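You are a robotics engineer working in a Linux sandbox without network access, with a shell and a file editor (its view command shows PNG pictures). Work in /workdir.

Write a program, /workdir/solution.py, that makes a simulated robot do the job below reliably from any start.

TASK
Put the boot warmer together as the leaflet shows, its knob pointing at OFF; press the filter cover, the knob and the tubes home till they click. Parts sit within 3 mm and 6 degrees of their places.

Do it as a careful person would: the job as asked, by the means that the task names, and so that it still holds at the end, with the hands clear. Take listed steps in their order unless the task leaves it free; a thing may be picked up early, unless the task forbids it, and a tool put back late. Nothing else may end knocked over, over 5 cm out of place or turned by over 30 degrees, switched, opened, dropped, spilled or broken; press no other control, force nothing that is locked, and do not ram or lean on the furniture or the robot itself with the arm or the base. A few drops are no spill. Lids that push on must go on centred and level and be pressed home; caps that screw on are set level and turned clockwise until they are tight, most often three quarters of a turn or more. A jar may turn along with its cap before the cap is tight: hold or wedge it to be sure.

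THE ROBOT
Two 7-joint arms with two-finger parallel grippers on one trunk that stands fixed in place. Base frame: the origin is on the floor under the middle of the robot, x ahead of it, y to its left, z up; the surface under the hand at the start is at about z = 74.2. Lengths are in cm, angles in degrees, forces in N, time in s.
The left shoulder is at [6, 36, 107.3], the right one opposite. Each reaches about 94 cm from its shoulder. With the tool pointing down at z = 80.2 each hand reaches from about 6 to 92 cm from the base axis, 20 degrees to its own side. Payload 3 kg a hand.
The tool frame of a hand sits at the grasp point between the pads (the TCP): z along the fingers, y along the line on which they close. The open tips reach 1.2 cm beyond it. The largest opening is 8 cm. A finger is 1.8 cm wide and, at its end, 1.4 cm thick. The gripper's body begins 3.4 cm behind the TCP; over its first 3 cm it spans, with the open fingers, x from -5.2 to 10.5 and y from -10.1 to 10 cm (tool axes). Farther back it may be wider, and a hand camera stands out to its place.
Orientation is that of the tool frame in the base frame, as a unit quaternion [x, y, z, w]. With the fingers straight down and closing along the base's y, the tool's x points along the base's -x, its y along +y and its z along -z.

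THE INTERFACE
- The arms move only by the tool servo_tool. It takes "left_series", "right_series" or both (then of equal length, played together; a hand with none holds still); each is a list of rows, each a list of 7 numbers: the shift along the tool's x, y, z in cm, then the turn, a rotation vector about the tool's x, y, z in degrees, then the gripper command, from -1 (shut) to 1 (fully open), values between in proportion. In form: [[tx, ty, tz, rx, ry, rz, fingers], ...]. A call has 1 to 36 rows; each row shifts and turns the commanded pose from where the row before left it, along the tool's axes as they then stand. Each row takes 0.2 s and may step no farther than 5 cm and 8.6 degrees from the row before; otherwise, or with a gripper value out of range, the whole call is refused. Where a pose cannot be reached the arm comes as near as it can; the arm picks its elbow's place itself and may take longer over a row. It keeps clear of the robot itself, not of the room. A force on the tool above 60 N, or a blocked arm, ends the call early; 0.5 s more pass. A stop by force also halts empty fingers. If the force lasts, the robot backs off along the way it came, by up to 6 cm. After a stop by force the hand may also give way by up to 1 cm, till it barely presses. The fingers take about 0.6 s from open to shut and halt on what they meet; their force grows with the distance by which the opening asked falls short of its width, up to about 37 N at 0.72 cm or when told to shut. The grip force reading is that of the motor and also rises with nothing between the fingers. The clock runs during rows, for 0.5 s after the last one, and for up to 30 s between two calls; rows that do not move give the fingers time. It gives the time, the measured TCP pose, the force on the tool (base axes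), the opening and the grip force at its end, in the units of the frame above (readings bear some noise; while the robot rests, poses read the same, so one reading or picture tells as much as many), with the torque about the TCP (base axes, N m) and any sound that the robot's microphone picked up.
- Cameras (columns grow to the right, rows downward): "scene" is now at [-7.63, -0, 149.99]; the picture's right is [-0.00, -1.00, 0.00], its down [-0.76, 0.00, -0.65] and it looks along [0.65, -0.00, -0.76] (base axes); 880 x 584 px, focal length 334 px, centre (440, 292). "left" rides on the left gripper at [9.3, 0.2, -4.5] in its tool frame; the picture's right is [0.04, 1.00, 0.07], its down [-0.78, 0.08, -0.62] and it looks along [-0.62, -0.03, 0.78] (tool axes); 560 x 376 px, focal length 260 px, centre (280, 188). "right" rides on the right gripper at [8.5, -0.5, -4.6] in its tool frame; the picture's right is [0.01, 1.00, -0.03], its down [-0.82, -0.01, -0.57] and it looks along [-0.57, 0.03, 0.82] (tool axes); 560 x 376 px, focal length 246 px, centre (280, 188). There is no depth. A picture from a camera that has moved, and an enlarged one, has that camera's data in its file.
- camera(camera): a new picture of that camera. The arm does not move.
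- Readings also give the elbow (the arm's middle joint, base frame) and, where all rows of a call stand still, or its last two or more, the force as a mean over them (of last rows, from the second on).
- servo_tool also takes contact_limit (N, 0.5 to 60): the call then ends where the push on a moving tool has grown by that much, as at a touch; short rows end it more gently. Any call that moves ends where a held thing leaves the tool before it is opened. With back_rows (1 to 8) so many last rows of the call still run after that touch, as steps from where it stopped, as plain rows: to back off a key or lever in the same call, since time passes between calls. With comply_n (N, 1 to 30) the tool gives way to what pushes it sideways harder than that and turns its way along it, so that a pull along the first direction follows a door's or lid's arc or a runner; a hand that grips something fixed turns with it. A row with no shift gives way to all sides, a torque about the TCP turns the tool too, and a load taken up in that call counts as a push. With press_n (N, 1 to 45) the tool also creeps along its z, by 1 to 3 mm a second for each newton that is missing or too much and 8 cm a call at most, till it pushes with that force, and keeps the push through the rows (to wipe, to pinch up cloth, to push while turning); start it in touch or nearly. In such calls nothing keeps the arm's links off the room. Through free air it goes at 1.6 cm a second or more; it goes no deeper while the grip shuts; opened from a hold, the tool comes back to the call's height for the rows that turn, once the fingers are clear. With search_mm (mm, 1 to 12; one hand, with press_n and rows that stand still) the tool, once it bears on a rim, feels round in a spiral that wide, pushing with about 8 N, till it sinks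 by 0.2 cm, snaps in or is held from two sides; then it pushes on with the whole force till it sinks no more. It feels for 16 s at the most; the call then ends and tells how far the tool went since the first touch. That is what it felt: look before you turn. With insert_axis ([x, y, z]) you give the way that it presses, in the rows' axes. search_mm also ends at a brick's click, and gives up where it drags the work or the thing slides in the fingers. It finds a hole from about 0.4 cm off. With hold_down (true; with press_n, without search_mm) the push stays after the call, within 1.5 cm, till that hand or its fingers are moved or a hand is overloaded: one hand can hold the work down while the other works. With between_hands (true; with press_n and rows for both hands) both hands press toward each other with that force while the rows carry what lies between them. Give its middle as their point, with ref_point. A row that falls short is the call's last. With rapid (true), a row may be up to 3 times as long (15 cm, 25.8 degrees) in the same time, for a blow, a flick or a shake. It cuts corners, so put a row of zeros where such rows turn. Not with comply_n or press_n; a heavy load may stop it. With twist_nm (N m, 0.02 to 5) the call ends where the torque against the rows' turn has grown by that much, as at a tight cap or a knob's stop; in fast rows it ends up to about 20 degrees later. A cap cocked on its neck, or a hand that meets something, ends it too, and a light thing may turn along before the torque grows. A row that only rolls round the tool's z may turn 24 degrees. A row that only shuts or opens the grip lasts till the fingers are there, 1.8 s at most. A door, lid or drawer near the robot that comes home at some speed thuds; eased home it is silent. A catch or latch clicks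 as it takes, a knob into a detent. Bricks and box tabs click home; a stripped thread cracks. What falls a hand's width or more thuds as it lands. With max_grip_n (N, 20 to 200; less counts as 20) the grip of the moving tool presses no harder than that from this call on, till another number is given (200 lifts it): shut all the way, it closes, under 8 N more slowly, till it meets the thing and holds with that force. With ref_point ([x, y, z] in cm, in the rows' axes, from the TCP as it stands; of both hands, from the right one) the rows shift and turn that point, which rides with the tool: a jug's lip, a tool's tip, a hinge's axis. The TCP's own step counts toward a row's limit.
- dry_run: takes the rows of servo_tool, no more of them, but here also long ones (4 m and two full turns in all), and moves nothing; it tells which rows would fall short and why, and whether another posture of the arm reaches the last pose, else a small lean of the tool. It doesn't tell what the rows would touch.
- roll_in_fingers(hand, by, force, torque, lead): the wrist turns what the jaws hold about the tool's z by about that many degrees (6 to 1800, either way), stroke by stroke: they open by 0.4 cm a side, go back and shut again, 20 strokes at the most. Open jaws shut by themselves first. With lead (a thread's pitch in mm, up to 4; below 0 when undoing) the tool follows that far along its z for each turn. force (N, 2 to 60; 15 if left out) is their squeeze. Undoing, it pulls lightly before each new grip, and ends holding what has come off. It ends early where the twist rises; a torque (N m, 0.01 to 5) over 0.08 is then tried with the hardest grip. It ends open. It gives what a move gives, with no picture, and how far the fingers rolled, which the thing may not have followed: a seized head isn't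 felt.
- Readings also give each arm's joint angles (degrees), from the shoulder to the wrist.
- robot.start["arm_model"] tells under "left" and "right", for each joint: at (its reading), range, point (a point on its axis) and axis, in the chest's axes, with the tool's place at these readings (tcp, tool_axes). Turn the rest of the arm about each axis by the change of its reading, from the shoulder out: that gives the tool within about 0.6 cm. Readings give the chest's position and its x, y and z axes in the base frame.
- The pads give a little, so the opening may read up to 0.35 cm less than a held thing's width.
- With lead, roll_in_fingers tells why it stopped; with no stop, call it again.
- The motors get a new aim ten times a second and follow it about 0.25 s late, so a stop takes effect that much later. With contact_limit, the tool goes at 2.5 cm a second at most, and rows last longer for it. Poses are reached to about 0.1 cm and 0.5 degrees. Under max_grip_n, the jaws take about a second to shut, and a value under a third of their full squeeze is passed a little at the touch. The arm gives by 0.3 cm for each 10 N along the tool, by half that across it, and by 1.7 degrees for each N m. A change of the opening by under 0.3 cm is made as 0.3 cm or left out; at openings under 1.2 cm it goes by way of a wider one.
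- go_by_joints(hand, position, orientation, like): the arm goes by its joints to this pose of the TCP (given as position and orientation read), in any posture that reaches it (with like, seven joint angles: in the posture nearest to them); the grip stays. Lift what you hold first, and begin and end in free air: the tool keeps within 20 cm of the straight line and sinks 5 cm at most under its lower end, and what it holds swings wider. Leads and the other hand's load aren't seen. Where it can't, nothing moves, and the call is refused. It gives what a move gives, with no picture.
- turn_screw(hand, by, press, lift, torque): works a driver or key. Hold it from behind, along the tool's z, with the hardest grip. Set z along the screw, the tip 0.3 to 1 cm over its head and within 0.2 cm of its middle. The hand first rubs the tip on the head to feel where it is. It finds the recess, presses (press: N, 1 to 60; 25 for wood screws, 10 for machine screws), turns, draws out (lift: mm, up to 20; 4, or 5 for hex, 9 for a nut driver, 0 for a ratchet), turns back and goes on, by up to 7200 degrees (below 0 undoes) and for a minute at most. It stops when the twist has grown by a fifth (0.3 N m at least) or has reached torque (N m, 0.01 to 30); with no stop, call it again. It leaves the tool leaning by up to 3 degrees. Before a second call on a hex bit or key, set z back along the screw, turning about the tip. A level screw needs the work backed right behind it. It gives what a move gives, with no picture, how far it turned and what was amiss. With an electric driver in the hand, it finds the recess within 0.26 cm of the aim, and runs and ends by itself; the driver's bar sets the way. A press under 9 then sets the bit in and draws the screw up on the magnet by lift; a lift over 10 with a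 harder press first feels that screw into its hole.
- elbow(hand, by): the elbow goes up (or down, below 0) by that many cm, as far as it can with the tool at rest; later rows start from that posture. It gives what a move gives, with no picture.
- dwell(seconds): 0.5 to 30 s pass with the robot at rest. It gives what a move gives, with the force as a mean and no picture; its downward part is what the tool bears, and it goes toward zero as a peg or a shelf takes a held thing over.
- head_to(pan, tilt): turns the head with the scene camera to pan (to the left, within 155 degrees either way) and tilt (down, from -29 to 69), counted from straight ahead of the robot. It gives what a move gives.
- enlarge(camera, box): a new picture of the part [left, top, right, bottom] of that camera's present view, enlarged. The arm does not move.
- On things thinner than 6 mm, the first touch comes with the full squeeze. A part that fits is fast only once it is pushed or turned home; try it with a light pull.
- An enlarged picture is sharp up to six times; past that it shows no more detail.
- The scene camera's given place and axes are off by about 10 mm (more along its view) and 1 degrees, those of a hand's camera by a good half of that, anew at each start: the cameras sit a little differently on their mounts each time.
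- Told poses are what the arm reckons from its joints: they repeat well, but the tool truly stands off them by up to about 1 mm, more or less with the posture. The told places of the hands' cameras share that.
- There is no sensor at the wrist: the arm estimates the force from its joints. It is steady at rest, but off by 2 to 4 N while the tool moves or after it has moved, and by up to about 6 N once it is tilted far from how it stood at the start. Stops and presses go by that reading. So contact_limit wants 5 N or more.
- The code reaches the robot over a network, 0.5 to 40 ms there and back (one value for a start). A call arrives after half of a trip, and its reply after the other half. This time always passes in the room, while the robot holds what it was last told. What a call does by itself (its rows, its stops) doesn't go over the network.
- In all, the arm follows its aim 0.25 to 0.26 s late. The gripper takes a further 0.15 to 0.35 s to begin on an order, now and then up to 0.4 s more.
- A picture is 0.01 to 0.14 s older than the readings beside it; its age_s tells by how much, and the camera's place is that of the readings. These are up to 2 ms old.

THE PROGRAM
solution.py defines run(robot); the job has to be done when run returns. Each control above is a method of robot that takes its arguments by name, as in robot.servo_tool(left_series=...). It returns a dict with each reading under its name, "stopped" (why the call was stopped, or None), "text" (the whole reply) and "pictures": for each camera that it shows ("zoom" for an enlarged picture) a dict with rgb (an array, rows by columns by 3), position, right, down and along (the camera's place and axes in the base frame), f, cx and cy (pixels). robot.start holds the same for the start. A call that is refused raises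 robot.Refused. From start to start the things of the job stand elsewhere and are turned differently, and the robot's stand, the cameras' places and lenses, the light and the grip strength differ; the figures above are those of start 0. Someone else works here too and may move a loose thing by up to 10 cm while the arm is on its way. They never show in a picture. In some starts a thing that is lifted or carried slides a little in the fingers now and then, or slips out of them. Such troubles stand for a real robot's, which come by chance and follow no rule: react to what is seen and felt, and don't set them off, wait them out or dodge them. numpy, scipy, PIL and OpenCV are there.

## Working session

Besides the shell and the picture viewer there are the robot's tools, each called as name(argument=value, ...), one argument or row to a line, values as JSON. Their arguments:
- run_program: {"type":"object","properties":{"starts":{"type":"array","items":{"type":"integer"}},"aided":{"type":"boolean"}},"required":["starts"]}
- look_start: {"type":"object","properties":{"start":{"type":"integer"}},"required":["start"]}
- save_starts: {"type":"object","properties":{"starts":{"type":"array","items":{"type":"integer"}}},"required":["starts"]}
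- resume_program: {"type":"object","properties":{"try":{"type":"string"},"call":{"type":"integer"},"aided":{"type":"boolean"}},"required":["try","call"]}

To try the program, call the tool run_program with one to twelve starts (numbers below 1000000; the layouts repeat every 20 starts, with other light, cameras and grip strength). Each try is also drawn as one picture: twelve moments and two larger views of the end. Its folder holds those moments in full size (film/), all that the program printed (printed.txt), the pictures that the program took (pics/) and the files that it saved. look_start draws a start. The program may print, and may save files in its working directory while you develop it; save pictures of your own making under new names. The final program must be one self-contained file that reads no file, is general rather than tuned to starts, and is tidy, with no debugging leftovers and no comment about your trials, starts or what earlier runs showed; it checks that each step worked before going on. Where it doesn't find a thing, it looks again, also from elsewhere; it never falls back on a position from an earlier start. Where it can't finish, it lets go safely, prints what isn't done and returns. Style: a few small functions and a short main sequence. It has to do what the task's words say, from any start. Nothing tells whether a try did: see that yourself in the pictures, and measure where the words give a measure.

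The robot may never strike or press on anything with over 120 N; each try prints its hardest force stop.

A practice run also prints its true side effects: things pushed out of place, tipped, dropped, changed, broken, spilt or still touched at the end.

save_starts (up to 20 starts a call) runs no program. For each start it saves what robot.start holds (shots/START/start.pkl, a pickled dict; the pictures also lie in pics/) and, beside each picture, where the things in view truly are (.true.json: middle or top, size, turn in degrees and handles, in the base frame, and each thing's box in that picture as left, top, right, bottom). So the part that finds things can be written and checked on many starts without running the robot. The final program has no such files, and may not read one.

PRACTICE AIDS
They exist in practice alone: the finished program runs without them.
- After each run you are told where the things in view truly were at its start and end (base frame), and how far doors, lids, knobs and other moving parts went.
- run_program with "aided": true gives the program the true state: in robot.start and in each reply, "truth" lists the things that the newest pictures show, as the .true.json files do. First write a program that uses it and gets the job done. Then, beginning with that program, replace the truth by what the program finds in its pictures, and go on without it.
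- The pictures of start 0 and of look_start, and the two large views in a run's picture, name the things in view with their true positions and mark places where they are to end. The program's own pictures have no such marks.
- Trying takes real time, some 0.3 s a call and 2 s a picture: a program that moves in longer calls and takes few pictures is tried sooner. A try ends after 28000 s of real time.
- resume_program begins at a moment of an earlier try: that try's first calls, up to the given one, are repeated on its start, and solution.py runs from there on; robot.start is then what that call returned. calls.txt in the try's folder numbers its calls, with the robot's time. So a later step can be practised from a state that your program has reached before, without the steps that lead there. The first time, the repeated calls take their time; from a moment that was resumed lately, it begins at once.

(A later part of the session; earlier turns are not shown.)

```bash
cd /workdir && cat src/j_survey.py src/k_act.py
```

```text
# ---------------------------------------------------------------- looking round

WORK_RADIUS, TALLEST_PART, FINGERTIPS = 45, 17, 1.2
TRUNK = Body(np.eye(4), np.array([19, 25, 150]), False)


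def ball(centre, radius):
    return centre + radius * unit(np.array(list(itertools.product((-1, 0, 1), repeat=3))))


def slab(point, height):
    """A body that covers the whole table up to this height above the point."""
    return Body(shift(*point), np.array([200, 200, height]), False)


def work_area(centre):
    """The table about the centre, with more of it to the left, where it runs on and other things stand."""
    return ball(centre + [0, 7, 0], np.array([30, 53, 0]))


def see_leaflets(bench, view):
    """Note the leaflets as boards that lean back from their foot lines."""
    bench.leaflets = []
    view = view.past(thing.corners for thing in [bench.base] + bench.parts)
    while len(bench.leaflets) < 3 and (ends := foot_line(view, bench.centre)) is not None:
        x, y, _ = ends[1] - ends[0]
        foot = shift(*ends.mean(axis=0)) @ turn(z=np.degrees(np.arctan2(-x, y)))
        half = np.array([12, max(np.hypot(x, y) / 2 + 1, 20), 15.5])
        bench.leaflets.append(Body(foot @ turn(y=18) @ shift(half[0], 0, half[2]), half, False))
        view = view.past([bench.leaflets[-1].grown(2).corners])


def see_clutter(bench, view):
    view = view.past(thing.corners for thing in [bench.base] + bench.parts + bench.leaflets)
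    bench.clutter = [Body(shift(*middle), np.array([radius, radius, 2 + radius]), True)
                     for middle, radius in clutter_discs(view, bench.middle)]


def finds(bench, kind, rests, settle, view, centre, radius):
    """Such parts, resting like this at the centre's height, where nothing else takes up the room, with their scores."""
    taken = bench.bodies() + [leaflet.grown([0, 20, 0]) for leaflet in bench.leaflets] + [TRUNK]
    view = kind.clearest(view)
    unexplained = view.past(part.corners for part in bench.loose())
    rough = guesses(kind, rests[kind.name], view, centre, radius, taken)
    for pose in likeliest(kind, rough, 24 if kind.name == "tube" else 10):
        clear_view = bench.unhidden(unexplained, pose)
        score, pose = settle(kind, pose, clear_view)
        score *= min(1, share_shown(kind, pose, clear_view) / (0.6 if rests is RESTS else 1))
        score *= 0.8 ** sum(other.kind is kind and distance(other.pose, pose) < 2 for other in bench.refuted)
        if kind.name == "tube":
            score *= np.interp(share_bluer(kind, pose, clear_view), (0.45, 0.75), (0.7, 1))
        borne = centre[2] < bench.centre[2] + 1 or bench.base.body.grown(10 * UP).gaps(place_of(pose)) < 0
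        if borne and np.percentile(least_gaps(bench.bodies(), apply(pose, kind.inner_points)), 20) > 0:
            yield score, Thing(kind, pose)


def add_parts(bench, view, centre, radius, leaning=False):
    """Search the view for the parts that are not accounted for: the easiest to see and the usual rests first."""
    tiers = [(RESTS, settled), (ODD_RESTS, settled)] + leaning * [(RESTS, askew), (ODD_RESTS, askew)]
    for tier, name in itertools.product(tiers, ("cover", "cup", "nozzle", "knob", "tube", "felt")):
        while bench.missing(name):
            score, part = best_of(finds(bench, bench.kinds[name], *tier, view, centre, radius))
            if score < ENOUGH[name]:
                break
            bench.parts.append(part)


def still_there(bench, part, view):
    kind, view = part.kind, bench.unhidden(part.kind.clearest(view), part.pose, part)
    return (share_shown(kind, part.pose, view) < 0.6
            or support(kind, refined(kind, part.pose, view, reaches=(0.4, 0.3, 0.2)), view) > LIKELY)


def bring_camera(bench, point, merit):
    """Bring the camera of a free hand to where it has the point in view and its pose has the most merit.
    Tell which camera that is, or None."""
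    obstacles = bench.obstacles() + [slab(bench.centre, TALLEST_PART)]
    station = cheapest(option._replace(cost=option.cost - merit(option.tool @ arm.camera.mount))
                       for arm in bench.arms if not arm.load for option in viewpoints(arm, obstacles, point, (34, 45)))
    if station:
        go_to(bench, station, obstacles=obstacles)
    return station and station.arm.camera


def seen_in_seat(bench, seat, camera):
    """The support for a part in or on this seat, its pose, and the share of the seat that this camera sees."""
    kind, goal = bench.kinds[seat.name], bench.seat_pose(seat)
    hiding = {"tube": bench.base_bodies()[1:], "cup": [bench.carrier(seat)]}.get(seat.name, [])
    view = camera.look(Thing(kind, goal).body.grown(3).corners)
    view = bench.unhidden(view, goal).past(thing.corners for thing in hiding)
    score, pose = best_of(settled(kind, raised(goal, height), view, FROM_AFAR) for height in (0, 0.7, 1.5, 2.3))
    return score, pose, share_shown(kind, goal, view)


def sighted(bench, seat):
    """The support for a part in or on this seat, and its pose. A hand looks too if the scene camera cannot see it."""
    def clear_sight(camera_pose):
        others = [part.body for part in bench.parts if not part.seat or part.seat.spot != seat.spot]
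        return 3 * min(sight_gap(others, camera_pose, point), 5) + 5 * camera_pose[2, 2]

    point, found = place_of(bench.seat_pose(seat)), seen_in_seat(bench, seat, bench.scene)
    score, _, shown = found
    if shown < (0.5 if score < SURE else 0.2) and (camera := bring_camera(bench, point, clear_sight)):
        found = seen_in_seat(bench, seat, camera)
        park(camera.arm, bench.obstacles())
    return found[:2]


def track_base(bench, view):
    """Follow the base, in case it has been moved."""
    score, motion = bench.base_motion(view)
    if score < 0.75:
        rough = followed([bench.base] + bench.fitted, view, 13, range(-40, 41, 5))
        score, motion = best_of([(score, motion), bench.base_motion(view, rough)])
    if score < SURE:
        raise Trouble("the base is not to be seen")
    if norm(apply(motion, bench.base.corners) - bench.base.corners).max() > 0.15:
        bench.move_base(motion)
        bench.move_base(bench.base_motion(bench.scene.look(bench.base.corners))[1])


def look_round(bench):
    """Clear the scene camera's view and bring what is known of the table up to date."""
    for arm in bench.arms:
        park(arm, bench.obstacles())
    view = bench.scene.look(work_area(bench.middle))
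    track_base(bench, view)
    bench.parts = bench.fitted + [part for part in bench.loose() if not part.stale and still_there(bench, part, view)]
    for seat in bench.next_seats():
        if bench.missing(seat.name) and sighted(bench, seat)[0] > SURE:
            bench.parts.append(Thing(bench.kinds[seat.name], bench.seat_pose(seat), seat))
    if not bench.fitted:
        see_leaflets(bench, view)
    add_parts(bench, view, bench.middle, WORK_RADIUS)
    if not bench.fitted:
        see_leaflets(bench, view)
    see_clutter(bench, view)


def look_down(bench, point):
    """Search for missing parts about this point, with a hand's camera that looks down on it."""
    if camera := bring_camera(bench, point, lambda camera_pose: -30 * camera_pose[2, 2]):
        view, leaning = camera.look(ball(point, 22)), bench.setbacks > 1
        if point[2] > bench.centre[2] + 1:
            for height in (DECK, SOCKET_TOP):
                add_parts(bench, view, place_of(bench.on_base((0, 0), height)), 12, leaning)
        add_parts(bench, view, np.r_[point[:2], bench.centre[2]], 33, leaning)


def look_from_above(bench, *names):
    """Search on the base and round it for such parts as the scene camera does not show."""
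    for offset in (UP * DECK * bench.base.kind.scale, (8, 16, 0), (8, -16, 0), (-15, 22, 0), (-15, -22, 0), (5, 40, 0)):
        if any(map(bench.missing, names)):
            look_down(bench, bench.centre + offset)


def base_views(bench, arm, count=5):
    """Pictures of the base that the arm's camera takes from stations as unlike each other as can be."""
    middle, outline = place_of(bench.base.pose), bench.base.body.grown([3, 3, 0]).corners
    obstacles = [slab(bench.centre, TALLEST_PART), *[leaflet.grown(4) for leaflet in bench.leaflets]]
    options = viewpoints(arm, obstacles, middle, (27, 38, 52), (-0.55, 0, 0.55))
    options = options[:max(20, len(options) * 2 // 3)]
    tools = [option.tool for option in options]
    traits = np.array([np.r_[tool[:3, 0], tool[:3, 2], apply(inverse(tool), middle) / 25] for tool in tools])
    chosen = [0]
    while len(chosen) < count:
        chosen.append(norm(traits[:, None] - traits[chosen]).min(axis=1).argmax())
    pictures = []
    for station in sorted((options[k] for k in chosen), key=lambda option: option.joints[6]):
        if attempt(go_to, bench, station, obstacles=obstacles):
            pictures.append(arm.camera.picture(outline))
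    if len(pictures) < 3:
        raise Trouble(f"the {arm.hand} camera got too few views of the base")
    park(arm, obstacles)
    table = square(bench.centre, 20, 1)
    arm.camera.table_tone = np.median([View(picture).past([outline]).tone_at(table) for picture in pictures], axis=0)
    return [View(picture, table_tone=arm.camera.table_tone) for picture in pictures]


def calibrate(bench, pose, views, deck_height=None):
    """Settle the base's pose in these views, the kit's size and the cameras' corrections."""
    base = bench.base.kind
    middle_height = deck_height and deck_height - DECK * base.scale + base.middle[2]
    score, pose, scale, corrections = calibration(base, pose, views, middle_height)
    if score < LIKELY:
        raise Trouble("the pictures of the base do not agree")
    bench.set_base(pose, scale)
    for camera in [bench.scene] + [arm.camera for arm in bench.arms]:
        camera.correction = corrections[camera.name]


def touched_deck_height(bench):
    """The height of the base's top by a light touch, or None if no hand got there or the base was moved meanwhile."""
    spot = bench.on_base((0, 1), DECK)
    tools = [raised(spot, FINGERTIPS + 0.5) @ pointing_down(yaw) for yaw in range(0, 360, 15)]
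    station = cheapest(option for arm in bench.arms for option in stations(arm, bench.obstacles(), tools, 1.3))
    if not station:
        return None
    arm = station.arm
    go_to(bench, station, HOVER, opening=1.3)
    arm.feel(raised(station.tool, 0.7), step=0.5, force=8)
    touched = arm.feel(raised(station.tool, -1.7), step=0.15)
    height = arm.pose[2, 3] - FINGERTIPS
    arm.move(raised(station.tool, HOVER))
    look_round(bench)
    unmoved = distance(spot, bench.on_base((0, 1), DECK)) < 0.5
    return height if touched and unmoved and abs(height - spot[2, 3]) < 0.8 else None


def get_bearings(bench):
    """Find the base, calibrate the cameras on it, and find the parts."""
    centre = np.array([60, 0, ROUGH_TABLE_HEIGHT])
    for arm in bench.arms:
        park(arm, [slab(centre, TALLEST_PART)])
    picture = bench.scene.picture(work_area(centre))
    bench.scene.table_tone = View(picture).tone_at(square(centre + [5, 15, 0], 20, 1))
    view = View(picture, table_tone=bench.scene.table_tone)
    score, pose, scale = find_base(view, centre, WORK_RADIUS, USUAL_SCALE * np.array([0.93, 1, 1.07]))
    if score < LIKELY:
        raise Trouble("the base is not to be seen")
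    bench.set_base(pose, scale)
    see_leaflets(bench, view)
    views = [(arm.hand, view) for arm in bench.arms for view in base_views(bench, arm)]
    views.append(("scene", View(bench.scene.picture(bench.base.corners), table_tone=bench.scene.table_tone)))
    calibrate(bench, pose, views)
    pose = bench.base.pose
    bench.note_layout()
    look_round(bench)
    bench.note_layout()
    calibrate(bench, pose, views, touched_deck_height(bench) or touched_deck_height(bench))
    look_round(bench)
    look_from_above(bench, *bench.kinds)
    bench.note_layout()
    look_round(bench)


# ---------------------------------------------------------------- handling parts

SLID, SWUNG, ARCHED = (0.2, 0.2, 0.1, 0.1, 0.2, 0.2), (0.5, 0.2, 0.5, 0.5, 3, 0.5), (0.03, 0.15, 0.5, 5, 0.5, 2)
IN_PLACE = (0.5, 0.5, 0.03, 0.1, 0.1, 2)


def seen_closely(bench, part, view):
    """The support for the part at or near its place in a close view, and its pose."""
    kind, before = part.kind, part.pose
    spread = ON_TABLE if bench.is_on_table(part) else ADRIFT
    others = likeliest(kind, guesses(kind, RESTS[kind.name] + ODD_RESTS[kind.name], view, part.foot, 4), 4)
    found = [settled(kind, pose, view, spread) for pose in [before] + others]
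    score, pose = best_of((score - 0.1 * (abs(tilt_of(pose) - tilt_of(before)) > 45), pose) for score, pose in found)
    if (leaning := askew(kind, pose, view))[0] > max(score + 0.12, ENOUGH[kind.name]):
        score, pose = leaning
    return found[0] if found[0][0] > score - 0.03 else (score, nearest_alike(kind, pose, before))


def look_closely(bench, arm, part):
    """Measure the part from right above it, and tell the shift from where it was thought to be.
    A view that leaves out one of its ends does not tell how far along its axis it lies."""
    kind, before = part.kind, part.pose
    view = bench.unhidden(kind.clearest(arm.camera.look(part.body.grown(2.5).corners)), before, part)
    score, pose = seen_closely(bench, part, view)
    cut_off, abreast = share_shown(kind, pose, view) < 0.9, pose @ shift(z=(inverse(pose) @ before)[2, 3])
    if cut_off and support(kind, abreast, view) > score - 0.25:
        pose = abreast
    if score > LIKELY and distance(before, pose) < 2 and norm(turn_between(before, pose)) < 10:
        part.pose = pose
        return pose @ inverse(before)
    bench.refuted.append(copy.copy(part))
    if score <= LIKELY:
        part.stale = True
    elif cut_off:
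        bench.parts.remove(part)
        look_down(bench, Thing(kind, pose).foot)
    else:
        part.pose = pose
    raise Trouble(f"the {kind.name} does not lie as it was seen")


def squared(kind, hold):
    """The hold once the shutting fingers have centred the part and squared it to their pads."""
    across = hold[1, :3]
    face = unit(across * [1, 1, 0]) if kind.round and abs(across[2]) < 0.7 else across.round()
    return shift(y=-hold[1, 3]) @ hold @ turn(*np.degrees(np.cross(face, across)))


def clasp(arm, part, width):
    arm.grip(0, max_grip_n=200 if part.kind.name in CLICKING else 20)
    if abs(arm.width - width) > 0.8:
        raise Trouble(f"the fingers missed the {part.kind.name}")
    arm.load, arm.hold = part, squared(part.kind, inverse(arm.pose) @ part.pose)


def squeeze_lightly(arm, width):
    """Shut the fingers to just under this width; tell whether what is between them gave."""
    squeeze = 0.16
    for _ in range(4):
        arm.grip(width + 0.25, max_grip_n=200)
        arm.grip(width - squeeze, rows=6)
        give = width - arm.width
        if 0.11 < give < 0.27 or give < squeeze - 0.14:
            break
        squeeze += 0.04 * (give < squeeze)
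    return give > 0.06


def pinch(arm, felt, width):
    """Lift the felt a little in a pinch so light that it only arches, and see that it hangs level.
    On its back it does not give until it is lifted, and then it sags, so it is taken lower down."""
    arches = squeeze_lightly(arm, width)
    if not arches:
        arm.grip(width + 0.5)
        arm.feel(shift(*(1 - felt.kind.size[2]) * felt.face_up[:3, 2]) @ arm.pose, step=0.15)
        squeeze_lightly(arm, width)
    start = arm.pose
    hold = inverse(start) @ felt.face_up @ shift(z=0.4 if arches else -0.55)
    arm.load, arm.hold = felt, squared(felt.kind, hold)
    arm.follow([raised(start, 1.3)], step=0.4)
    try:
        measure_hold(arm, arm.camera.look(felt.body.grown(2).corners))
    except Trouble:
        arm.follow([start], step=0.4)
        raise


def pick(bench, plan):
    arm, part = plan.pick.arm, plan.part
    go_to(bench, plan.pick, HOVER, opening=plan.width + SLACK)
    tool = look_closely(bench, arm, part) @ plan.pick.tool
    try:
        arm.move(raised(tool, HOVER - 1))
        if arm.feel(tool, step=0.5, force=8) and not arm.is_at(tool, 0.3):
            raise Trouble(f"the hand met something over the {part.kind.name}")
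        (pinch if part.buckles else clasp)(arm, part, plan.width)
        bench.parts.remove(part)
    except Trouble:
        arm.load, part.stale = None, True
        bench.refuted += [part] * (arm.width < 1)
        arm.grip(max(plan.width + SLACK, arm.width + RELEASE))
        raise
    finally:
        arm.move(raised(tool, HOVER))


def firm_hold(kind, hold, view):
    """How a part sits in the shut fingers, in which it may have slid, swung or rolled: the support and the hold."""
    slips = [shift(x, 0, z) for x in (-0.8, 0, 0.8) for z in (-0.6, 0, 0.8)]
    slips += [turn(y=angle) for angle in (-20, -10, 10, 20)]
    kept = refined(kind, hold, view, SLID)
    others = [refined(kind, slip @ hold, view, SWUNG) for slip in slips]
    found = [(edge_support(kind, other, view) - 0.1 - 0.05 * distance(other, hold), other) for other in others]
    score, hold = best_of([(edge_support(kind, kept, view), kept)] + found)
    rolled, marked = aimed(kind, hold, view) if kind.name == "knob" else (hold, False)
    return score, rolled if marked and norm(turn_between(hold, rolled)) > 3.5 else hold


def light_hold(felt, hold, view):
    """The same for the pinched felt, by its flat end. How far it has ridden up is left out, unless that is too far."""
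    end, up = felt.end(hold[0, 0]), hold[:3, 2] * -np.sign(hold[2, 2])
    others = [refined(end, shift(*rise * up) @ hold, view, ARCHED, (0.4, 0.3, 0.2, 0.1))
              for rise in np.arange(-1.6, 1.7, 0.4)]
    score, seen = best_of((edge_support(end, other, view) - 0.05 * distance(other, shift(*up / 2) @ hold), other)
                          for other in others)
    rise = (place_of(seen) - place_of(hold)) @ up
    level = -0.6 < rise < 1.2 and norm(turn_between(hold, seen)) < 8
    pale = view.sample(view.project(apply(seen, felt.inner_points)), view.coloured((-2, 2), COLOURS["felt"][1])).mean()
    return score * level * (pale > 0.75), shift(*-rise * up) @ seen


def measure_hold(arm, view):
    measure = light_hold if arm.load.buckles else firm_hold
    score, hold = measure(arm.load.kind, arm.hold, view.at(inverse(arm.pose) @ view.pose))
    if score < LIKELY:
        raise Trouble(f"the {arm.load.kind.name} does not sit well in the fingers")
    arm.hold = hold


def seat_in_view(bench, seat, view):
    """The seat's pose as a hand's view shows it, or None."""
    carrier, found = bench.carrier(seat), []
    if share_shown(carrier.kind, carrier.pose, view) < 0.2:
        return None
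    for rough in (np.eye(4), followed([carrier], view, 1.5)):
        if carrier is bench.base:
            found.append(bench.base_motion(view, rough, IN_PLACE))
        else:
            pose = refined(carrier.kind, rough @ carrier.pose, view, IN_PLACE)
            found.append((edge_support(carrier.kind, pose, view), pose @ inverse(carrier.pose)))
    score, motion = best_of(found)
    return motion @ bench.seat_pose(seat) if score > SURE else None


def nearest_alike(kind, goal, pose):
    """Of the poses in which the part sits as in the goal, the one that is turned least from this pose."""
    return min(goal @ kind.symmetries(), key=lambda alike: norm(turn_between(pose, alike)))


def aim(bench, arm, seat, trusting):
    """Bring the held part over the seat and measure both in one picture. The tool's pose for letting go,
    or None if the seat does not show and its known place is not to be trusted."""
    kind, target = arm.load.kind, seat_target(bench, seat)
    rim = ball(place_of(bench.on_base(seat.spot, seat.rim)), 4)
    carry(bench, arm, target)
    for _ in range(3):
        held = Thing(kind, arm.pose @ arm.hold)
        view = arm.camera.look(np.vstack([held.body.grown(1).corners, rim]))
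        measure_hold(arm, view)
        held.pose = arm.pose @ arm.hold
        goal = seat_in_view(bench, seat, view.past([held.corners]))
        if goal is None:
            goal = seat_in_view(bench, seat, arm.camera.look(bench.carrier(seat).corners).past([held.corners]))
        if goal is None and not trusting:
            return None
        goal = raised(bench.seat_pose(seat) if goal is None else goal, bench.slide(seat))
        tool = nearest_alike(kind, goal, held.pose) @ inverse(arm.hold)
        if arm.is_at(raised(tool, target.hover), 0.7):
            break
        arm.move(raised(tool, target.hover))
    return tool


def lower_into(bench, arm, seat, tool):
    """Feel the part down into its seat, searching round if it comes to stand on the rim.
    The knob cannot be turned once it has clicked, so it is not pressed before its pointer is checked."""
    depth = bench.depth(seat)
    arm.move(raised(tool, depth + 1.3))
    touched = arm.feel(raised(tool, -0.1), step=0.25)
    if touched and arm.pose[2, 3] - tool[2, 3] > depth - 0.35 and seat.name != "felt":
        arm.press(10, search_mm=4)
        if arm.pose[2, 3] - tool[2, 3] > depth - 0.2:
            raise Trouble(f"the {seat.name} does not go in")
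    if seat.name in ("cover", "tube"):
        arm.press(20, comply_n=7)


def press_home(bench, part):
    """Press on the part's top with the fingertips, harder and harder, till it clicks."""
    clicks, opening, obstacles = bench.link.clicks, CLICKING[part.kind.name], bench.obstacles(part)
    top = raised(part.pose, part.kind.middle[2] + FINGERTIPS)
    tools = [top @ pointing_down(yaw, pitch) for yaw in range(0, 360, 15) for pitch in (-20, 0, 20)]
    station = cheapest(option for arm in bench.arms for option in stations(arm, obstacles, tools, opening))
    part.presses += 1
    if not station:
        raise Trouble(f"no hand gets onto the {part.kind.name} to press it")
    arm = station.arm
    go_to(bench, station, 3.5, opening)
    if arm.feel(raised(station.tool, -0.5)):
        for force in (30, 45):
            if bench.link.clicks == clicks:
                arm.press(force, comply_n=7)
        if bench.link.clicks == clicks:
            arm.move(raised(station.tool, 1.5))
            arm.feel(raised(station.tool, -2.5), step=0.12, force=50)
    part.clicked = bench.link.clicks > clicks
    arm.move(raised(station.tool, HOVER))


def check(bench, part):
    """Look whether a part that was let go sits in its seat, and press it home if it has yet to click."""
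    name, (score, pose) = part.kind.name, sighted(bench, part.seat)
    skew = norm(turn_between(part.pose, pose)[:3 if len(part.kind.symmetries()) < 5 else 2])
    sits = score > LIKELY and skew < 5 and distance(pose, part.pose) < (0.6 if name in ("felt", "cover") else 0.95)
    if not sits and not part.clicked:
        part.seat, part.pose, part.stale = None, pose, score < LIKELY
        raise Trouble(f"the {name} does not sit right")
    if name in CLICKING and not part.clicked and part.presses < 3:
        press_home(bench, part)
        return
    part.checked = True
    if not sits:
        bench.doubts.append(f"the {name} clicked, but does not look as if it sat right")
    elif name in CLICKING and not part.clicked:
        bench.doubts.append(f"the {name} sits in its place, but was not heard to click")


def carry(bench, arm, target):
    """Bring the held part over the target."""
    station = placings(arm, [arm.hold], arm.width, target)[0]
    if not station:
        raise Trouble(f"the {arm.load.kind.name} cannot be brought to its place as it is held")
    go_to(bench, station, target.hover)
    return station


def fit(bench, arm, seat):
    """Put the held part into this seat. If the hand's camera does not show the seat, look round for the base first."""
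    kind, clicks = arm.load.kind, bench.link.clicks
    tool = aim(bench, arm, seat, trusting=False)
    if tool is None:
        look_round(bench)
        tool = aim(bench, arm, seat, trusting=True)
    hover = seat_target(bench, seat).hover
    if not attempt(lower_into, bench, arm, seat, tool) and arm.load:
        arm.move(raised(tool, hover))
        raise Trouble(f"the {seat.name} has to be taken anew")
    part = Thing(kind, bench.seat_pose(seat), seat)
    part.clicked = bench.link.clicks > clicks
    bench.parts.append(part)
    if arm.load:
        arm.let_go()
    arm.move(raised(arm.pose, hover))


def set_down(bench, arm, target):
    part, tool = arm.load, carry(bench, arm, target).tool
    underside = apply(tool @ arm.hold, part.kind.corners)[:, 2].min()
    arm.feel(raised(tool, bench.centre[2] - underside - 0.3), step=0.4)
    part.pose = arm.pose @ arm.hold
    part.pose = part.kind.resting(part.pose, np.r_[place_of(part.pose)[:2], bench.centre[2]])
    arm.let_go()
    bench.parts.append(part)
    arm.move(raised(tool, target.hover))


def push(bench, plan):
    arm = plan.start.arm
    go_to(bench, plan.start, HOVER, plan.opening)
    start = look_closely(bench, arm, plan.part) @ plan.start.tool
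    blocked = arm.feel(start, step=0.5, force=8) or arm.feel(shift(*plan.way) @ start, force=10)
    arm.move(raised(arm.pose, HOVER))
    plan.part.stale = True
    if blocked:
        raise Trouble(f"the hand met something as it pushed the {plan.part.kind.name}")
```

```bash
cd /workdir && cat src/h_bench.py src/l_way.py src/m_main.py src/g_robot.py
```

```text
# ---------------------------------------------------------------- what stands on the table

class Body(namedtuple("Body", "pose half round")):
    """A box or an upright cylinder to keep clear of."""

    def gaps(self, points):
        local = np.abs((points - place_of(self.pose)) @ self.pose[:3, :3])
        if self.round:
            local[..., 0], local[..., 1] = np.hypot(local[..., 0], local[..., 1]), -np.inf
        return norm(np.maximum(local - self.half, 0)) + np.minimum((local - self.half).max(axis=-1), 0)

    def grown(self, margin):
        return self._replace(half=self.half + margin)

    @property
    def corners(self):
        return apply(self.pose, list(itertools.product(*[(-half, half) for half in self.half])))


class Thing:
    """The base or a part. A fitted part has a seat; a loose one is stale if it has to be looked for anew."""

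    def __init__(self, kind, pose, seat=None):
        self.kind, self.pose, self.seat = kind, pose, seat
        self.stale, self.clicked, self.presses, self.checked = False, False, 0, False

    @property
    def upright(self):
        return abs(self.pose[2, 2]) > 0.7

    @property
    def overturned(self):
        """Whether it is a flat part with a top, and lies on its side or its head."""
        return self.kind.flat and self.kind.name != "felt" and tilt_of(self.pose) > 45

    @property
    def buckles(self):
        """Whether it would buckle in a firm grip from above."""
        return self.kind.name == "felt" and self.upright

    @property
    def face_up(self):
        return self.pose @ turn(x=180 * (self.pose[2, 2] < 0))

    @property
    def body(self):
        return Body(self.pose, self.kind.size / 2, self.kind.round)

    @property
    def corners(self):
        return apply(self.pose, self.kind.corners)

    @property
    def foot(self):
        return np.r_[place_of(self.pose)[:2], self.corners[:, 2].min()]


class Bench:
    """The robot's arms and cameras, and all that is known of the table."""

    def __init__(self, robot):
        self.link = Link(robot)
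        self.arms = [Arm(self.link, hand) for hand in HANDS]
        self.scene = Camera(self.link, "scene")
        self.kinds, self.base, self.parts = {}, None, []
        self.leaflets, self.clutter, self.layout, self.footing = [], [], None, None
        self.refuted, self.doubts, self.setbacks = [], [], 0

    def set_base(self, pose, scale):
        self.kinds = {name: Kind(name, scale) for name in SOLIDS}
        self.base, self.parts = Thing(self.kinds["base"], pose), []

    def base_motion(self, view, rough=np.eye(4), spread=ON_TABLE):
        """The support for the base in this view, and the motion that it has made, which is about the rough one."""
        view = view.past(apply(rough, part.corners) for part in self.fitted)
        score, pose = settled(self.base.kind, rough @ self.base.pose, view, spread)
        return score, pose @ inverse(self.base.pose)

    def move_base(self, motion):
        for thing in [self.base] + self.fitted:
            thing.pose = motion @ thing.pose

    def on_base(self, spot, height):
        return self.base.pose @ shift(*np.r_[spot, height] * self.base.kind.scale - self.base.kind.middle)

    def seat_pose(self, seat):
        return self.on_base(seat.spot, seat.floor) @ shift(*self.kinds[seat.name].middle)

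    def slide(self, seat):
        """How far above its seat a part is let go: pinched felt would buckle on the frame; a tube stops the palm."""
        depth = (seat.rim - seat.floor) * self.base.kind.scale
        return depth - {"felt": -0.5, "cup": 4.4}.get(seat.name, depth)

    def depth(self, seat):
        """How far below the seat's rim the hand takes the part."""
        return (seat.rim - seat.floor) * self.base.kind.scale - self.slide(seat)

    def carrier(self, seat):
        """The fitted tube or the base on which the seat is."""
        tubes = (part for part in self.fitted if part.seat[:2] == ("tube", seat.spot) and part.seat != seat)
        return next(tubes, self.base)

    def supposing(self, gone=None, *added, filled=()):
        """The bench as it would be without one part, with these others, and with these seats filled."""
        bench = copy.copy(self)
        bench.parts = [part for part in self.parts if part is not gone]
        bench.parts += [Thing(self.kinds[seat.name], self.seat_pose(seat), seat)
                        for seat in self.open_seats() if seat in filled] + list(added)
        return bench

    @property
    def centre(self):
        """The point of the table under the base."""
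        return place_of(self.on_base((0, 0), 0))

    @property
    def middle(self):
        """The point of the table in the middle of where the kit was laid out."""
        return np.r_[(self.layout.min(axis=0) + self.layout.max(axis=0))[:2] / 2, self.centre[2]]

    @property
    def fitted(self):
        return [part for part in self.parts if part.seat]

    def loose(self, *names):
        return [part for part in self.parts if not part.seat and (part.kind.name in names or not names)]

    def is_on_table(self, part):
        return bool(part.foot[2] < self.centre[2] + 0.5)

    def open_seats(self):
        return [seat for seat in SEATS if all(part.seat != seat for part in self.parts)]

    def next_seats(self):
        """The open seats of the leaflet's next step."""
        return [seat for seat in self.open_seats() if seat.name == self.open_seats()[0].name]

    def progress(self):
        return sum(part.checked for part in self.fitted)

    def missing(self, name):
        held = [arm.load for arm in self.arms if arm.load]
        return sum(seat.name == name for seat in SEATS) - sum(part.kind.name == name for part in self.parts + held)

    def base_bodies(self):
        scale = self.base.kind.scale
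        return [Body(self.on_base((0, 0), DECK / 2), np.r_[self.base.kind.size[:2], DECK * scale] / 2, False),
                *[Body(self.on_base(socket, DECK), np.array([2.08, 2.08, SOCKET_TOP - DECK]) * scale, True)
                  for socket in SOCKETS]]

    def bodies(self, *left_out):
        """The things on the table whose shape is known."""
        return self.base_bodies() + self.leaflets + [part.body for part in self.parts if part not in left_out]

    def obstacles(self, *left_out):
        table = Body(shift(*self.centre - 5 * UP), np.array([200, 200, 5]), False)
        return [table, *self.clutter, *self.bodies(*left_out)]

    def note_layout(self):
        """Note where the kit stands. That, and the room in front of the leaflets, is known to be table."""
        self.layout = np.vstack([thing.corners for thing in [self.base] + self.parts])
        points = [self.layout]
        for leaflet in self.leaflets:
            foot = leaflet.corners[[0, 2]]
            points += [foot, foot.mean(axis=0) - 25 * leaflet.pose[:3, 0]]
        self.footing = cv2.convexHull(np.float32(np.vstack(points)[:, :2]))

    def has_footing(self, point, margin):
        return cv2.pointPolygonTest(self.footing, tuple(map(float, point[:2])), True) > margin

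    def unhidden(self, view, pose, *left_out):
        """The view without the things that stand in front of this pose."""
        eye, height = place_of(view.pose), pose[2, 3] - self.centre[2]
        things = [part for part in self.parts if part not in left_out] + self.base_bodies() * bool(height < DECK)
        nearer = [thing for thing in things
                  if norm((place_of(thing.pose) - eye)[:2]) < norm((place_of(pose) - eye)[:2]) - 0.5]
        return view.past(thing.corners for thing in nearer + self.leaflets * bool(height < 2.5))


def least_gaps(bodies, points):
    """For each point, how far it is from the nearest of these bodies."""
    middle = points.reshape(-1, 3).mean(axis=0)
    reach = norm(points - middle).max() + 12
    gaps = [body.gaps(points) for body in bodies if body.gaps(middle) < reach]
    return np.min([np.full(points.shape[:-1], 12.0)] + gaps, axis=0)


def sight_gap(bodies, camera_pose, point):
    """How closely the camera's line of sight to the point passes these bodies."""
    return least_gaps(bodies, np.linspace(point, place_of(camera_pose), 20)[2:]).min()


# ---------------------------------------------------------------- making way

NEAR, PATIENCE = 25, 4
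Push = namedtuple("Push", "cost part opening start way")


def fitting(bench, parts, seats):
    """The best transfer of one of these parts to one of these seats, or None."""
    targets = [seat_target(bench, seat) for seat in seats]
    return cheapest(plan for part in parts if (plan := transfer(bench, part, targets)))


def fits_in_its_turn(bench, part):
    """Whether the part can be brought to its seat with room to spare, once the parts before it are fitted."""
    seats = [seat for seat in bench.open_seats() if seat.name == part.kind.name]
    for seat in seats:
        later = bench.supposing(filled=set(SEATS[:SEATS.index(seats[-1]) + 1]) - {seat})
        wary = later.supposing()
        wary.clutter = bench.clutter + [body.grown(1.2) for body in bench.leaflets + [t.body for t in later.fitted]]
        if not any(picks(wary, part)) or not (part.kind.name == "nozzle" or fitting(later, [part], [seat])):
            return False
    return True


def free_spots(bench, part, count=8):
    """The most open places of the table."""
    spots = np.array([spot for spot in square(bench.centre, WORK_RADIUS, 2) if bench.has_footing(spot, 2.5)])
    room = least_gaps(bench.clutter + bench.bodies(part), spots + UP) - 0.05 * norm(spots - bench.centre)
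    for _ in range(count):
        if room.max() > 2:
            yield spots[room.argmax()]
            room[norm(spots - spots[room.argmax()]) < 8] = 0


def resting_places(bench, part):
    """The part as it could be set down elsewhere. An overturned one is leant so that it tips onto its next face."""
    kind = part.kind
    tipping = [(turn(*axis * (100 if part.upright else 38)), 360) for axis in np.eye(3)[:2 - kind.round]]
    rests = tipping if part.overturned else RESTS[kind.name]
    for spot, (rest, period) in itertools.product(free_spots(bench, part), rests):
        for yaw in range(0, 360 if kind.name == "knob" else max(period, 1), 45):
            moved = Thing(kind, kind.resting(turn(z=yaw) @ rest, spot))
            if least_gaps(bench.clutter + bench.bodies(part), moved.corners).min() > 1.5:
                yield moved


def removal(bench, part, wanted):
    """A transfer of the part to a spot from which it can be fitted, out of the wanted part's way, or None."""
    for moved in resting_places(bench, part) if any(picks(bench, part)) else []:
        out_of_the_way = part is wanted or distance(moved.pose, wanted.pose) > NEAR
        plan = out_of_the_way and transfer(bench, part, [table_target(bench.supposing(part), moved)])
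        if plan and (part.overturned or fits_in_its_turn(bench.supposing(part, moved), moved)):
            return plan
    return None


def pushes(bench, part, slant=0):
    """The ways to push a part along or across its length, or at this slant to that, with the fingertips."""
    heading, others = heading_of(part) + slant, bench.clutter + bench.bodies(part)
    along, across, _ = axes = turn(z=heading)[:3, :3].T
    half_length, half_width, half_height = (part.kind.half_extent(axis @ part.pose[:3, :3]) for axis in axes)
    opening, corners = float(np.clip(half_length - 1.5, 1.3, OPEN)), part.corners[::5]
    room = min(0.3, least_gaps(others, corners).min() - 0.1)
    sides = (along, half_length + opening / 2 + 2.8, [0]), (across, half_width + 1.4, [-opening / 2, 0, opening / 2])
    for sign, (axis, reach, offsets) in itertools.product((1, -1), sides):
        behind = place_of(part.pose) - sign * axis * reach
        tools = [shift(*behind + offset * along + level * UP) @ pointing_down(heading + yaw, pitch)
                 for offset, level, yaw, pitch
                 in itertools.product(offsets, (0.8, half_height + 0.2), (90, 270), range(-24, 25, 6))]
        starts = [workable(stations(arm, bench.obstacles(), tools, opening)) for arm in bench.arms]
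        for way in sign * axis * np.array([[3], [4.5], [7], [11], [16], [21]]):
            swept = corners + subdivided([0 * way, way], step=2)[1:, None]
            if least_gaps(others, swept).min() < room or not bench.has_footing(place_of(part.pose) + way, 0.3):
                break
            starts = [workable(stations(found[0].arm, bench.obstacles(part), [start.tool for start in found], opening,
                                        (way, way + HOVER * UP))) for found in starts if found]
            if start := cheapest(itertools.chain(*starts)):
                yield Push(start.cost + norm(way) / 3, part, opening, start, way)


def after_push(bench, plan):
    """The bench and the part as they would be after this push."""
    moved = Thing(plan.part.kind, shift(*plan.way - 0.6 * unit(plan.way)) @ plan.part.pose)
    return bench.supposing(plan.part, moved), moved


def freeing_push(bench, part):
    """The first of one or two pushes after which the part can be taken, or None."""
    firsts = workable(pushes(bench, part)) if np.ptp(part.corners[:, 2]) < 5 else []
    singles = ((plan, after_push(bench, plan)) for plan in firsts)
    pairs = ((plan, after_push(state[0], then)) for plan in firsts for state in [after_push(bench, plan)]
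             for then in pushes(*state) if abs(unit(then.way) @ unit(plan.way)) < 0.5)
    if any(picks(bench, part)):
        return next((plan for plan, state in singles if fits_in_its_turn(*state)), None)
    return next((plan for plan, state in itertools.chain(singles, pairs) if any(picks(*state))), None)


def jostle(bench, part):
    """A push into the open, so that the part comes to lie otherwise: flat, if it stands on edge. Or None."""
    def merit(plan):
        room = least_gaps(bench.clutter + bench.bodies(part), part.corners[::5] + plan.way).min()
        return min(room, 5) + 20 * abs(unit(plan.way) @ part.pose[:3, 2])

    plans = [plan for slant in (0, 30, 60) for plan in pushes(bench, part, slant)] if part.kind.flat else []
    return cheapest(plan._replace(cost=plan.cost - merit(plan)) for plan in plans)


def remedies(bench, wanted):
    """Plans, or None for each that cannot be made, that bring this part nearer to being taken: the best first."""
    near = sorted((part for part in bench.loose() if 0 < distance(part.pose, wanted.pose) < NEAR),
                  key=lambda part: distance(part.pose, wanted.pose))
    if bench.setbacks >= PATIENCE or (wanted.kind.name == "felt" and not wanted.upright):
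        yield jostle(bench, wanted)
    yield removal(bench, wanted, wanted)
    yield from (removal(bench, part, wanted) for part in near if any(picks(bench.supposing(part), wanted)))
    yield freeing_push(bench, wanted)
    yield from (removal(bench, part, wanted) for part in near)


def make_way(bench, parts):
    """Move one thing so that one of these parts can be brought to its seat, or else have another look at them."""
    plan = next((plan for part in parts for plan in remedies(bench, part) if plan), None)
    if isinstance(plan, Push):
        push(bench, plan)
    elif plan:
        pick(bench, plan)
        set_down(bench, plan.pick.arm, plan.target)
    else:
        bench.parts = [part for part in bench.parts if part not in parts]
        look_from_above(bench, *{part.kind.name for part in parts})
        raise Trouble(f"no way was found to take the {parts[0].kind.name}")


# ---------------------------------------------------------------- the job

ROUNDS = 20


def next_move(bench, foresee):
    """Check the part that was fitted last, or fit the leaflet's next one, or do one thing that this needs first."""
    if unchecked := [part for part in bench.fitted if not part.checked]:
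        return check(bench, unchecked[0])
    seats = bench.next_seats()
    name = seats[0].name
    look_from_above(bench, *bench.kinds)
    if not bench.loose(name):
        bench.refuted.clear()
        raise Trouble(f"no {name} is to be seen")
    if foresee and name == "tube" and len(seats) == 2:
        if shut_in := [part for part in bench.loose() if not fits_in_its_turn(bench, part)]:
            return make_way(bench, shut_in)
    plan = fitting(bench, bench.loose(name), seats)
    if not plan or bench.setbacks == PATIENCE + 1:
        return make_way(bench, bench.loose(name))
    pick(bench, plan)
    return fit(bench, plan.pick.arm, plan.target.seat)


def empty_hands(bench):
    """Set down whatever a hand still holds: where it lay, or else on a free spot of the table."""
    for arm in bench.arms:
        if part := arm.load:
            places = [part] * bench.is_on_table(part) + list(resting_places(bench, part))
            targets = (table_target(bench, place, height) for height in (0, 1, 3) for place in places)
            if target := next((target for target in targets if placings(arm, [arm.hold], arm.width, target)[0]), None):
                set_down(bench, arm, target)


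def fit_next(bench):
    """Tell whether one more part could be fitted."""
    before = bench.progress()
    for round_ in range(ROUNDS):
        went_well = attempt(next_move, bench, round_ < ROUNDS // 2)
        bench.setbacks = 0 if went_well else bench.setbacks + 1
        if bench.progress() > before:
            return True
        attempt(empty_hands, bench)
        attempt(look_round, bench)
    return False


def run(robot):
    bench = Bench(robot)
    if not any(attempt(get_bearings, bench) for _ in range(3)):
        print("Not done: the base could not be located, so nothing was fitted.")
        return
    while bench.progress() < len(SEATS) and fit_next(bench):
        pass
    done = [part.seat for part in bench.fitted if part.checked]
    faults = bench.doubts + [f"a {seat.name} is not fitted" for seat in SEATS if seat not in done]
    print(f"Not done: {'; '.join(faults)}." if faults else "The boot warmer is put together.")
# ---------------------------------------------------------------- the robot

class Trouble(Exception):
    """A step did not work; looking again and trying anew may help."""


def attempt(step, *arguments, **options):
    """Do a step; tell whether it went through, and print why if it did not."""
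    try:
        step(*arguments, **options)
    except Trouble as trouble:
        print(f"Setback: {trouble}.")
        return False
    return True


class Link:
    """The connection to the robot, with its latest readings and a count of the clicks heard."""

    def __init__(self, robot):
        self.robot, self.readings, self.clicks = robot, dict(robot.start), 0

    def call(self, control, **arguments):
        try:
            reply = getattr(self.robot, control)(**arguments)
        except self.robot.Refused as why:
            raise Trouble(f"{control} was refused: {why}") from why
        self.readings.update(reply)
        self.clicks += bool(re.search("heard:.*(snap|click)", reply["text"]))
        return reply


class Camera:
    """The scene camera, or the one that rides on an arm."""

    def __init__(self, link, name, arm=None):
        self.link, self.name, self.arm = link, name, arm
        self.whole = View(link.call("camera", camera=name)["pictures"][name])
        self.mount = inverse(self.carrier()) @ self.whole.pose
        self.correction, self.table_tone = np.eye(4), 0

    def carrier(self):
        return self.arm.pose if self.arm else np.eye(4)

    def picture(self, points):
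        """A picture, enlarged as far as these points stay in it."""
        size = self.whole.size
        pixels = np.clip(self.whole.at(self.carrier() @ self.mount @ self.correction).project(points), 0, size)
        half = size * max(np.max(np.ptp(pixels, axis=0) / size), 1 / 6) / 2
        middle = np.clip((pixels.min(axis=0) + pixels.max(axis=0)) / 2, half, size - half)
        box = [int(round(value)) for value in np.r_[middle - half, middle + half]]
        return self.link.call("enlarge", camera=self.name, box=box)["pictures"]["zoom"]

    def look(self, points):
        view = View(self.picture(points), self.correction, self.table_tone)
        return view.past(apply(self.arm.pose, hand_bodies(self.arm.width))) if self.arm else view


class Arm:
    """One arm with its gripper and camera. `load` is the part that it holds, `hold` its pose in the tool's frame."""

    def __init__(self, link, hand):
        self.link, self.hand = link, hand
        chest = shift(*link.readings["chest position"])
        chest[:3, :3] = np.transpose(link.readings["chest axes"])
        self.kinematics = Kinematics(link.readings["arm_model"][hand], chest)
        side = np.sign(self.kinematics.shoulder[1])
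        self.parking = shift(*self.kinematics.shoulder + [30, 16 * side, 7]) @ pointing_down(20 * side)
        self.opening, self.load, self.hold = OPEN, None, None
        self.camera = Camera(link, hand, self)

    @property
    def pose(self):
        pose = shift(*self.link.readings[f"{self.hand}_position"])
        pose[:3, :3] = Rotation.from_quat(self.link.readings[f"{self.hand}_orientation"]).as_matrix()
        return pose

    @property
    def joints(self):
        return np.array(self.link.readings[f"{self.hand}_joint angles"])

    @property
    def width(self):
        return self.link.readings[f"{self.hand}_grip_width"]

    @property
    def force(self):
        return norm(self.link.readings[f"{self.hand}_ft_force"])

    def servo(self, steps, **options):
        """Play these rows with the present opening; tell why they were stopped, if they were."""
        rows = [[*map(float, step), 2 * float(self.opening) / OPEN - 1] for step in steps]
        for first in range(0, len(rows), 36):
            series = {f"{self.hand}_series": rows[first:first + 36]}
            stopped = self.link.call("servo_tool", **series, **options)["stopped"]
            if self.load and ("left the tool" in (stopped or "") or self.width < 1):
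                part, self.load = self.load, None
                self.grip(self.opening, rows=8)
                self.load = part if self.width > self.opening + 1 else None
                raise Trouble(f"the {part.kind.name} slipped")
            if stopped:
                return stopped
        return None

    def follow(self, poses, step=3.5, **options):
        steps = []
        for start, end in zip([self.pose, *poses], poses):
            twist = turn_between(start, end)
            count = int(max(distance(start, end) / step, norm(twist) / 8)) + 1
            way = (place_of(end) - place_of(start)) / count
            steps += [np.r_[way @ (start @ turn(*twist * k / count))[:3, :3], twist / count] for k in range(count)]
        return self.servo(steps, **options)

    def is_at(self, goal, within):
        return distance(self.pose, goal) < within and norm(turn_between(self.pose, goal)) < 6 * within

    def move(self, goal):
        """Go straight to the goal, and put right what is left of the way unless something holds the hand back."""
        for _ in range(3):
            if self.is_at(goal, 0.25) or self.follow([goal], step=1.5) or self.force > 12:
                break
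        if not self.is_at(goal, 0.4):
            raise Trouble(f"the {self.hand} arm did not get to its goal")

    def feel(self, goal, step=0.3, force=6):
        """Go slowly toward the goal; tell whether a touch ended the move."""
        return bool(self.follow([goal], step, contact_limit=force))

    def press(self, force, **options):
        """Push straight down."""
        self.servo(np.zeros((12, 6)), press_n=force, insert_axis=(-self.pose[2, :3]).tolist(), **options)

    def grip(self, opening, rows=2, **options):
        self.opening = min(opening, OPEN)
        self.servo(np.zeros((rows, 6)), **options)

    def let_go(self):
        self.load = None
        self.grip(self.width + RELEASE)

    def go_by_joints(self, joints):
        goal = self.kinematics.forward(joints)[0]
        self.link.call("go_by_joints", hand=self.hand, position=place_of(goal).tolist(), like=joints.tolist(),
                       orientation=Rotation.from_matrix(goal[:3, :3]).as_quat().tolist())
```

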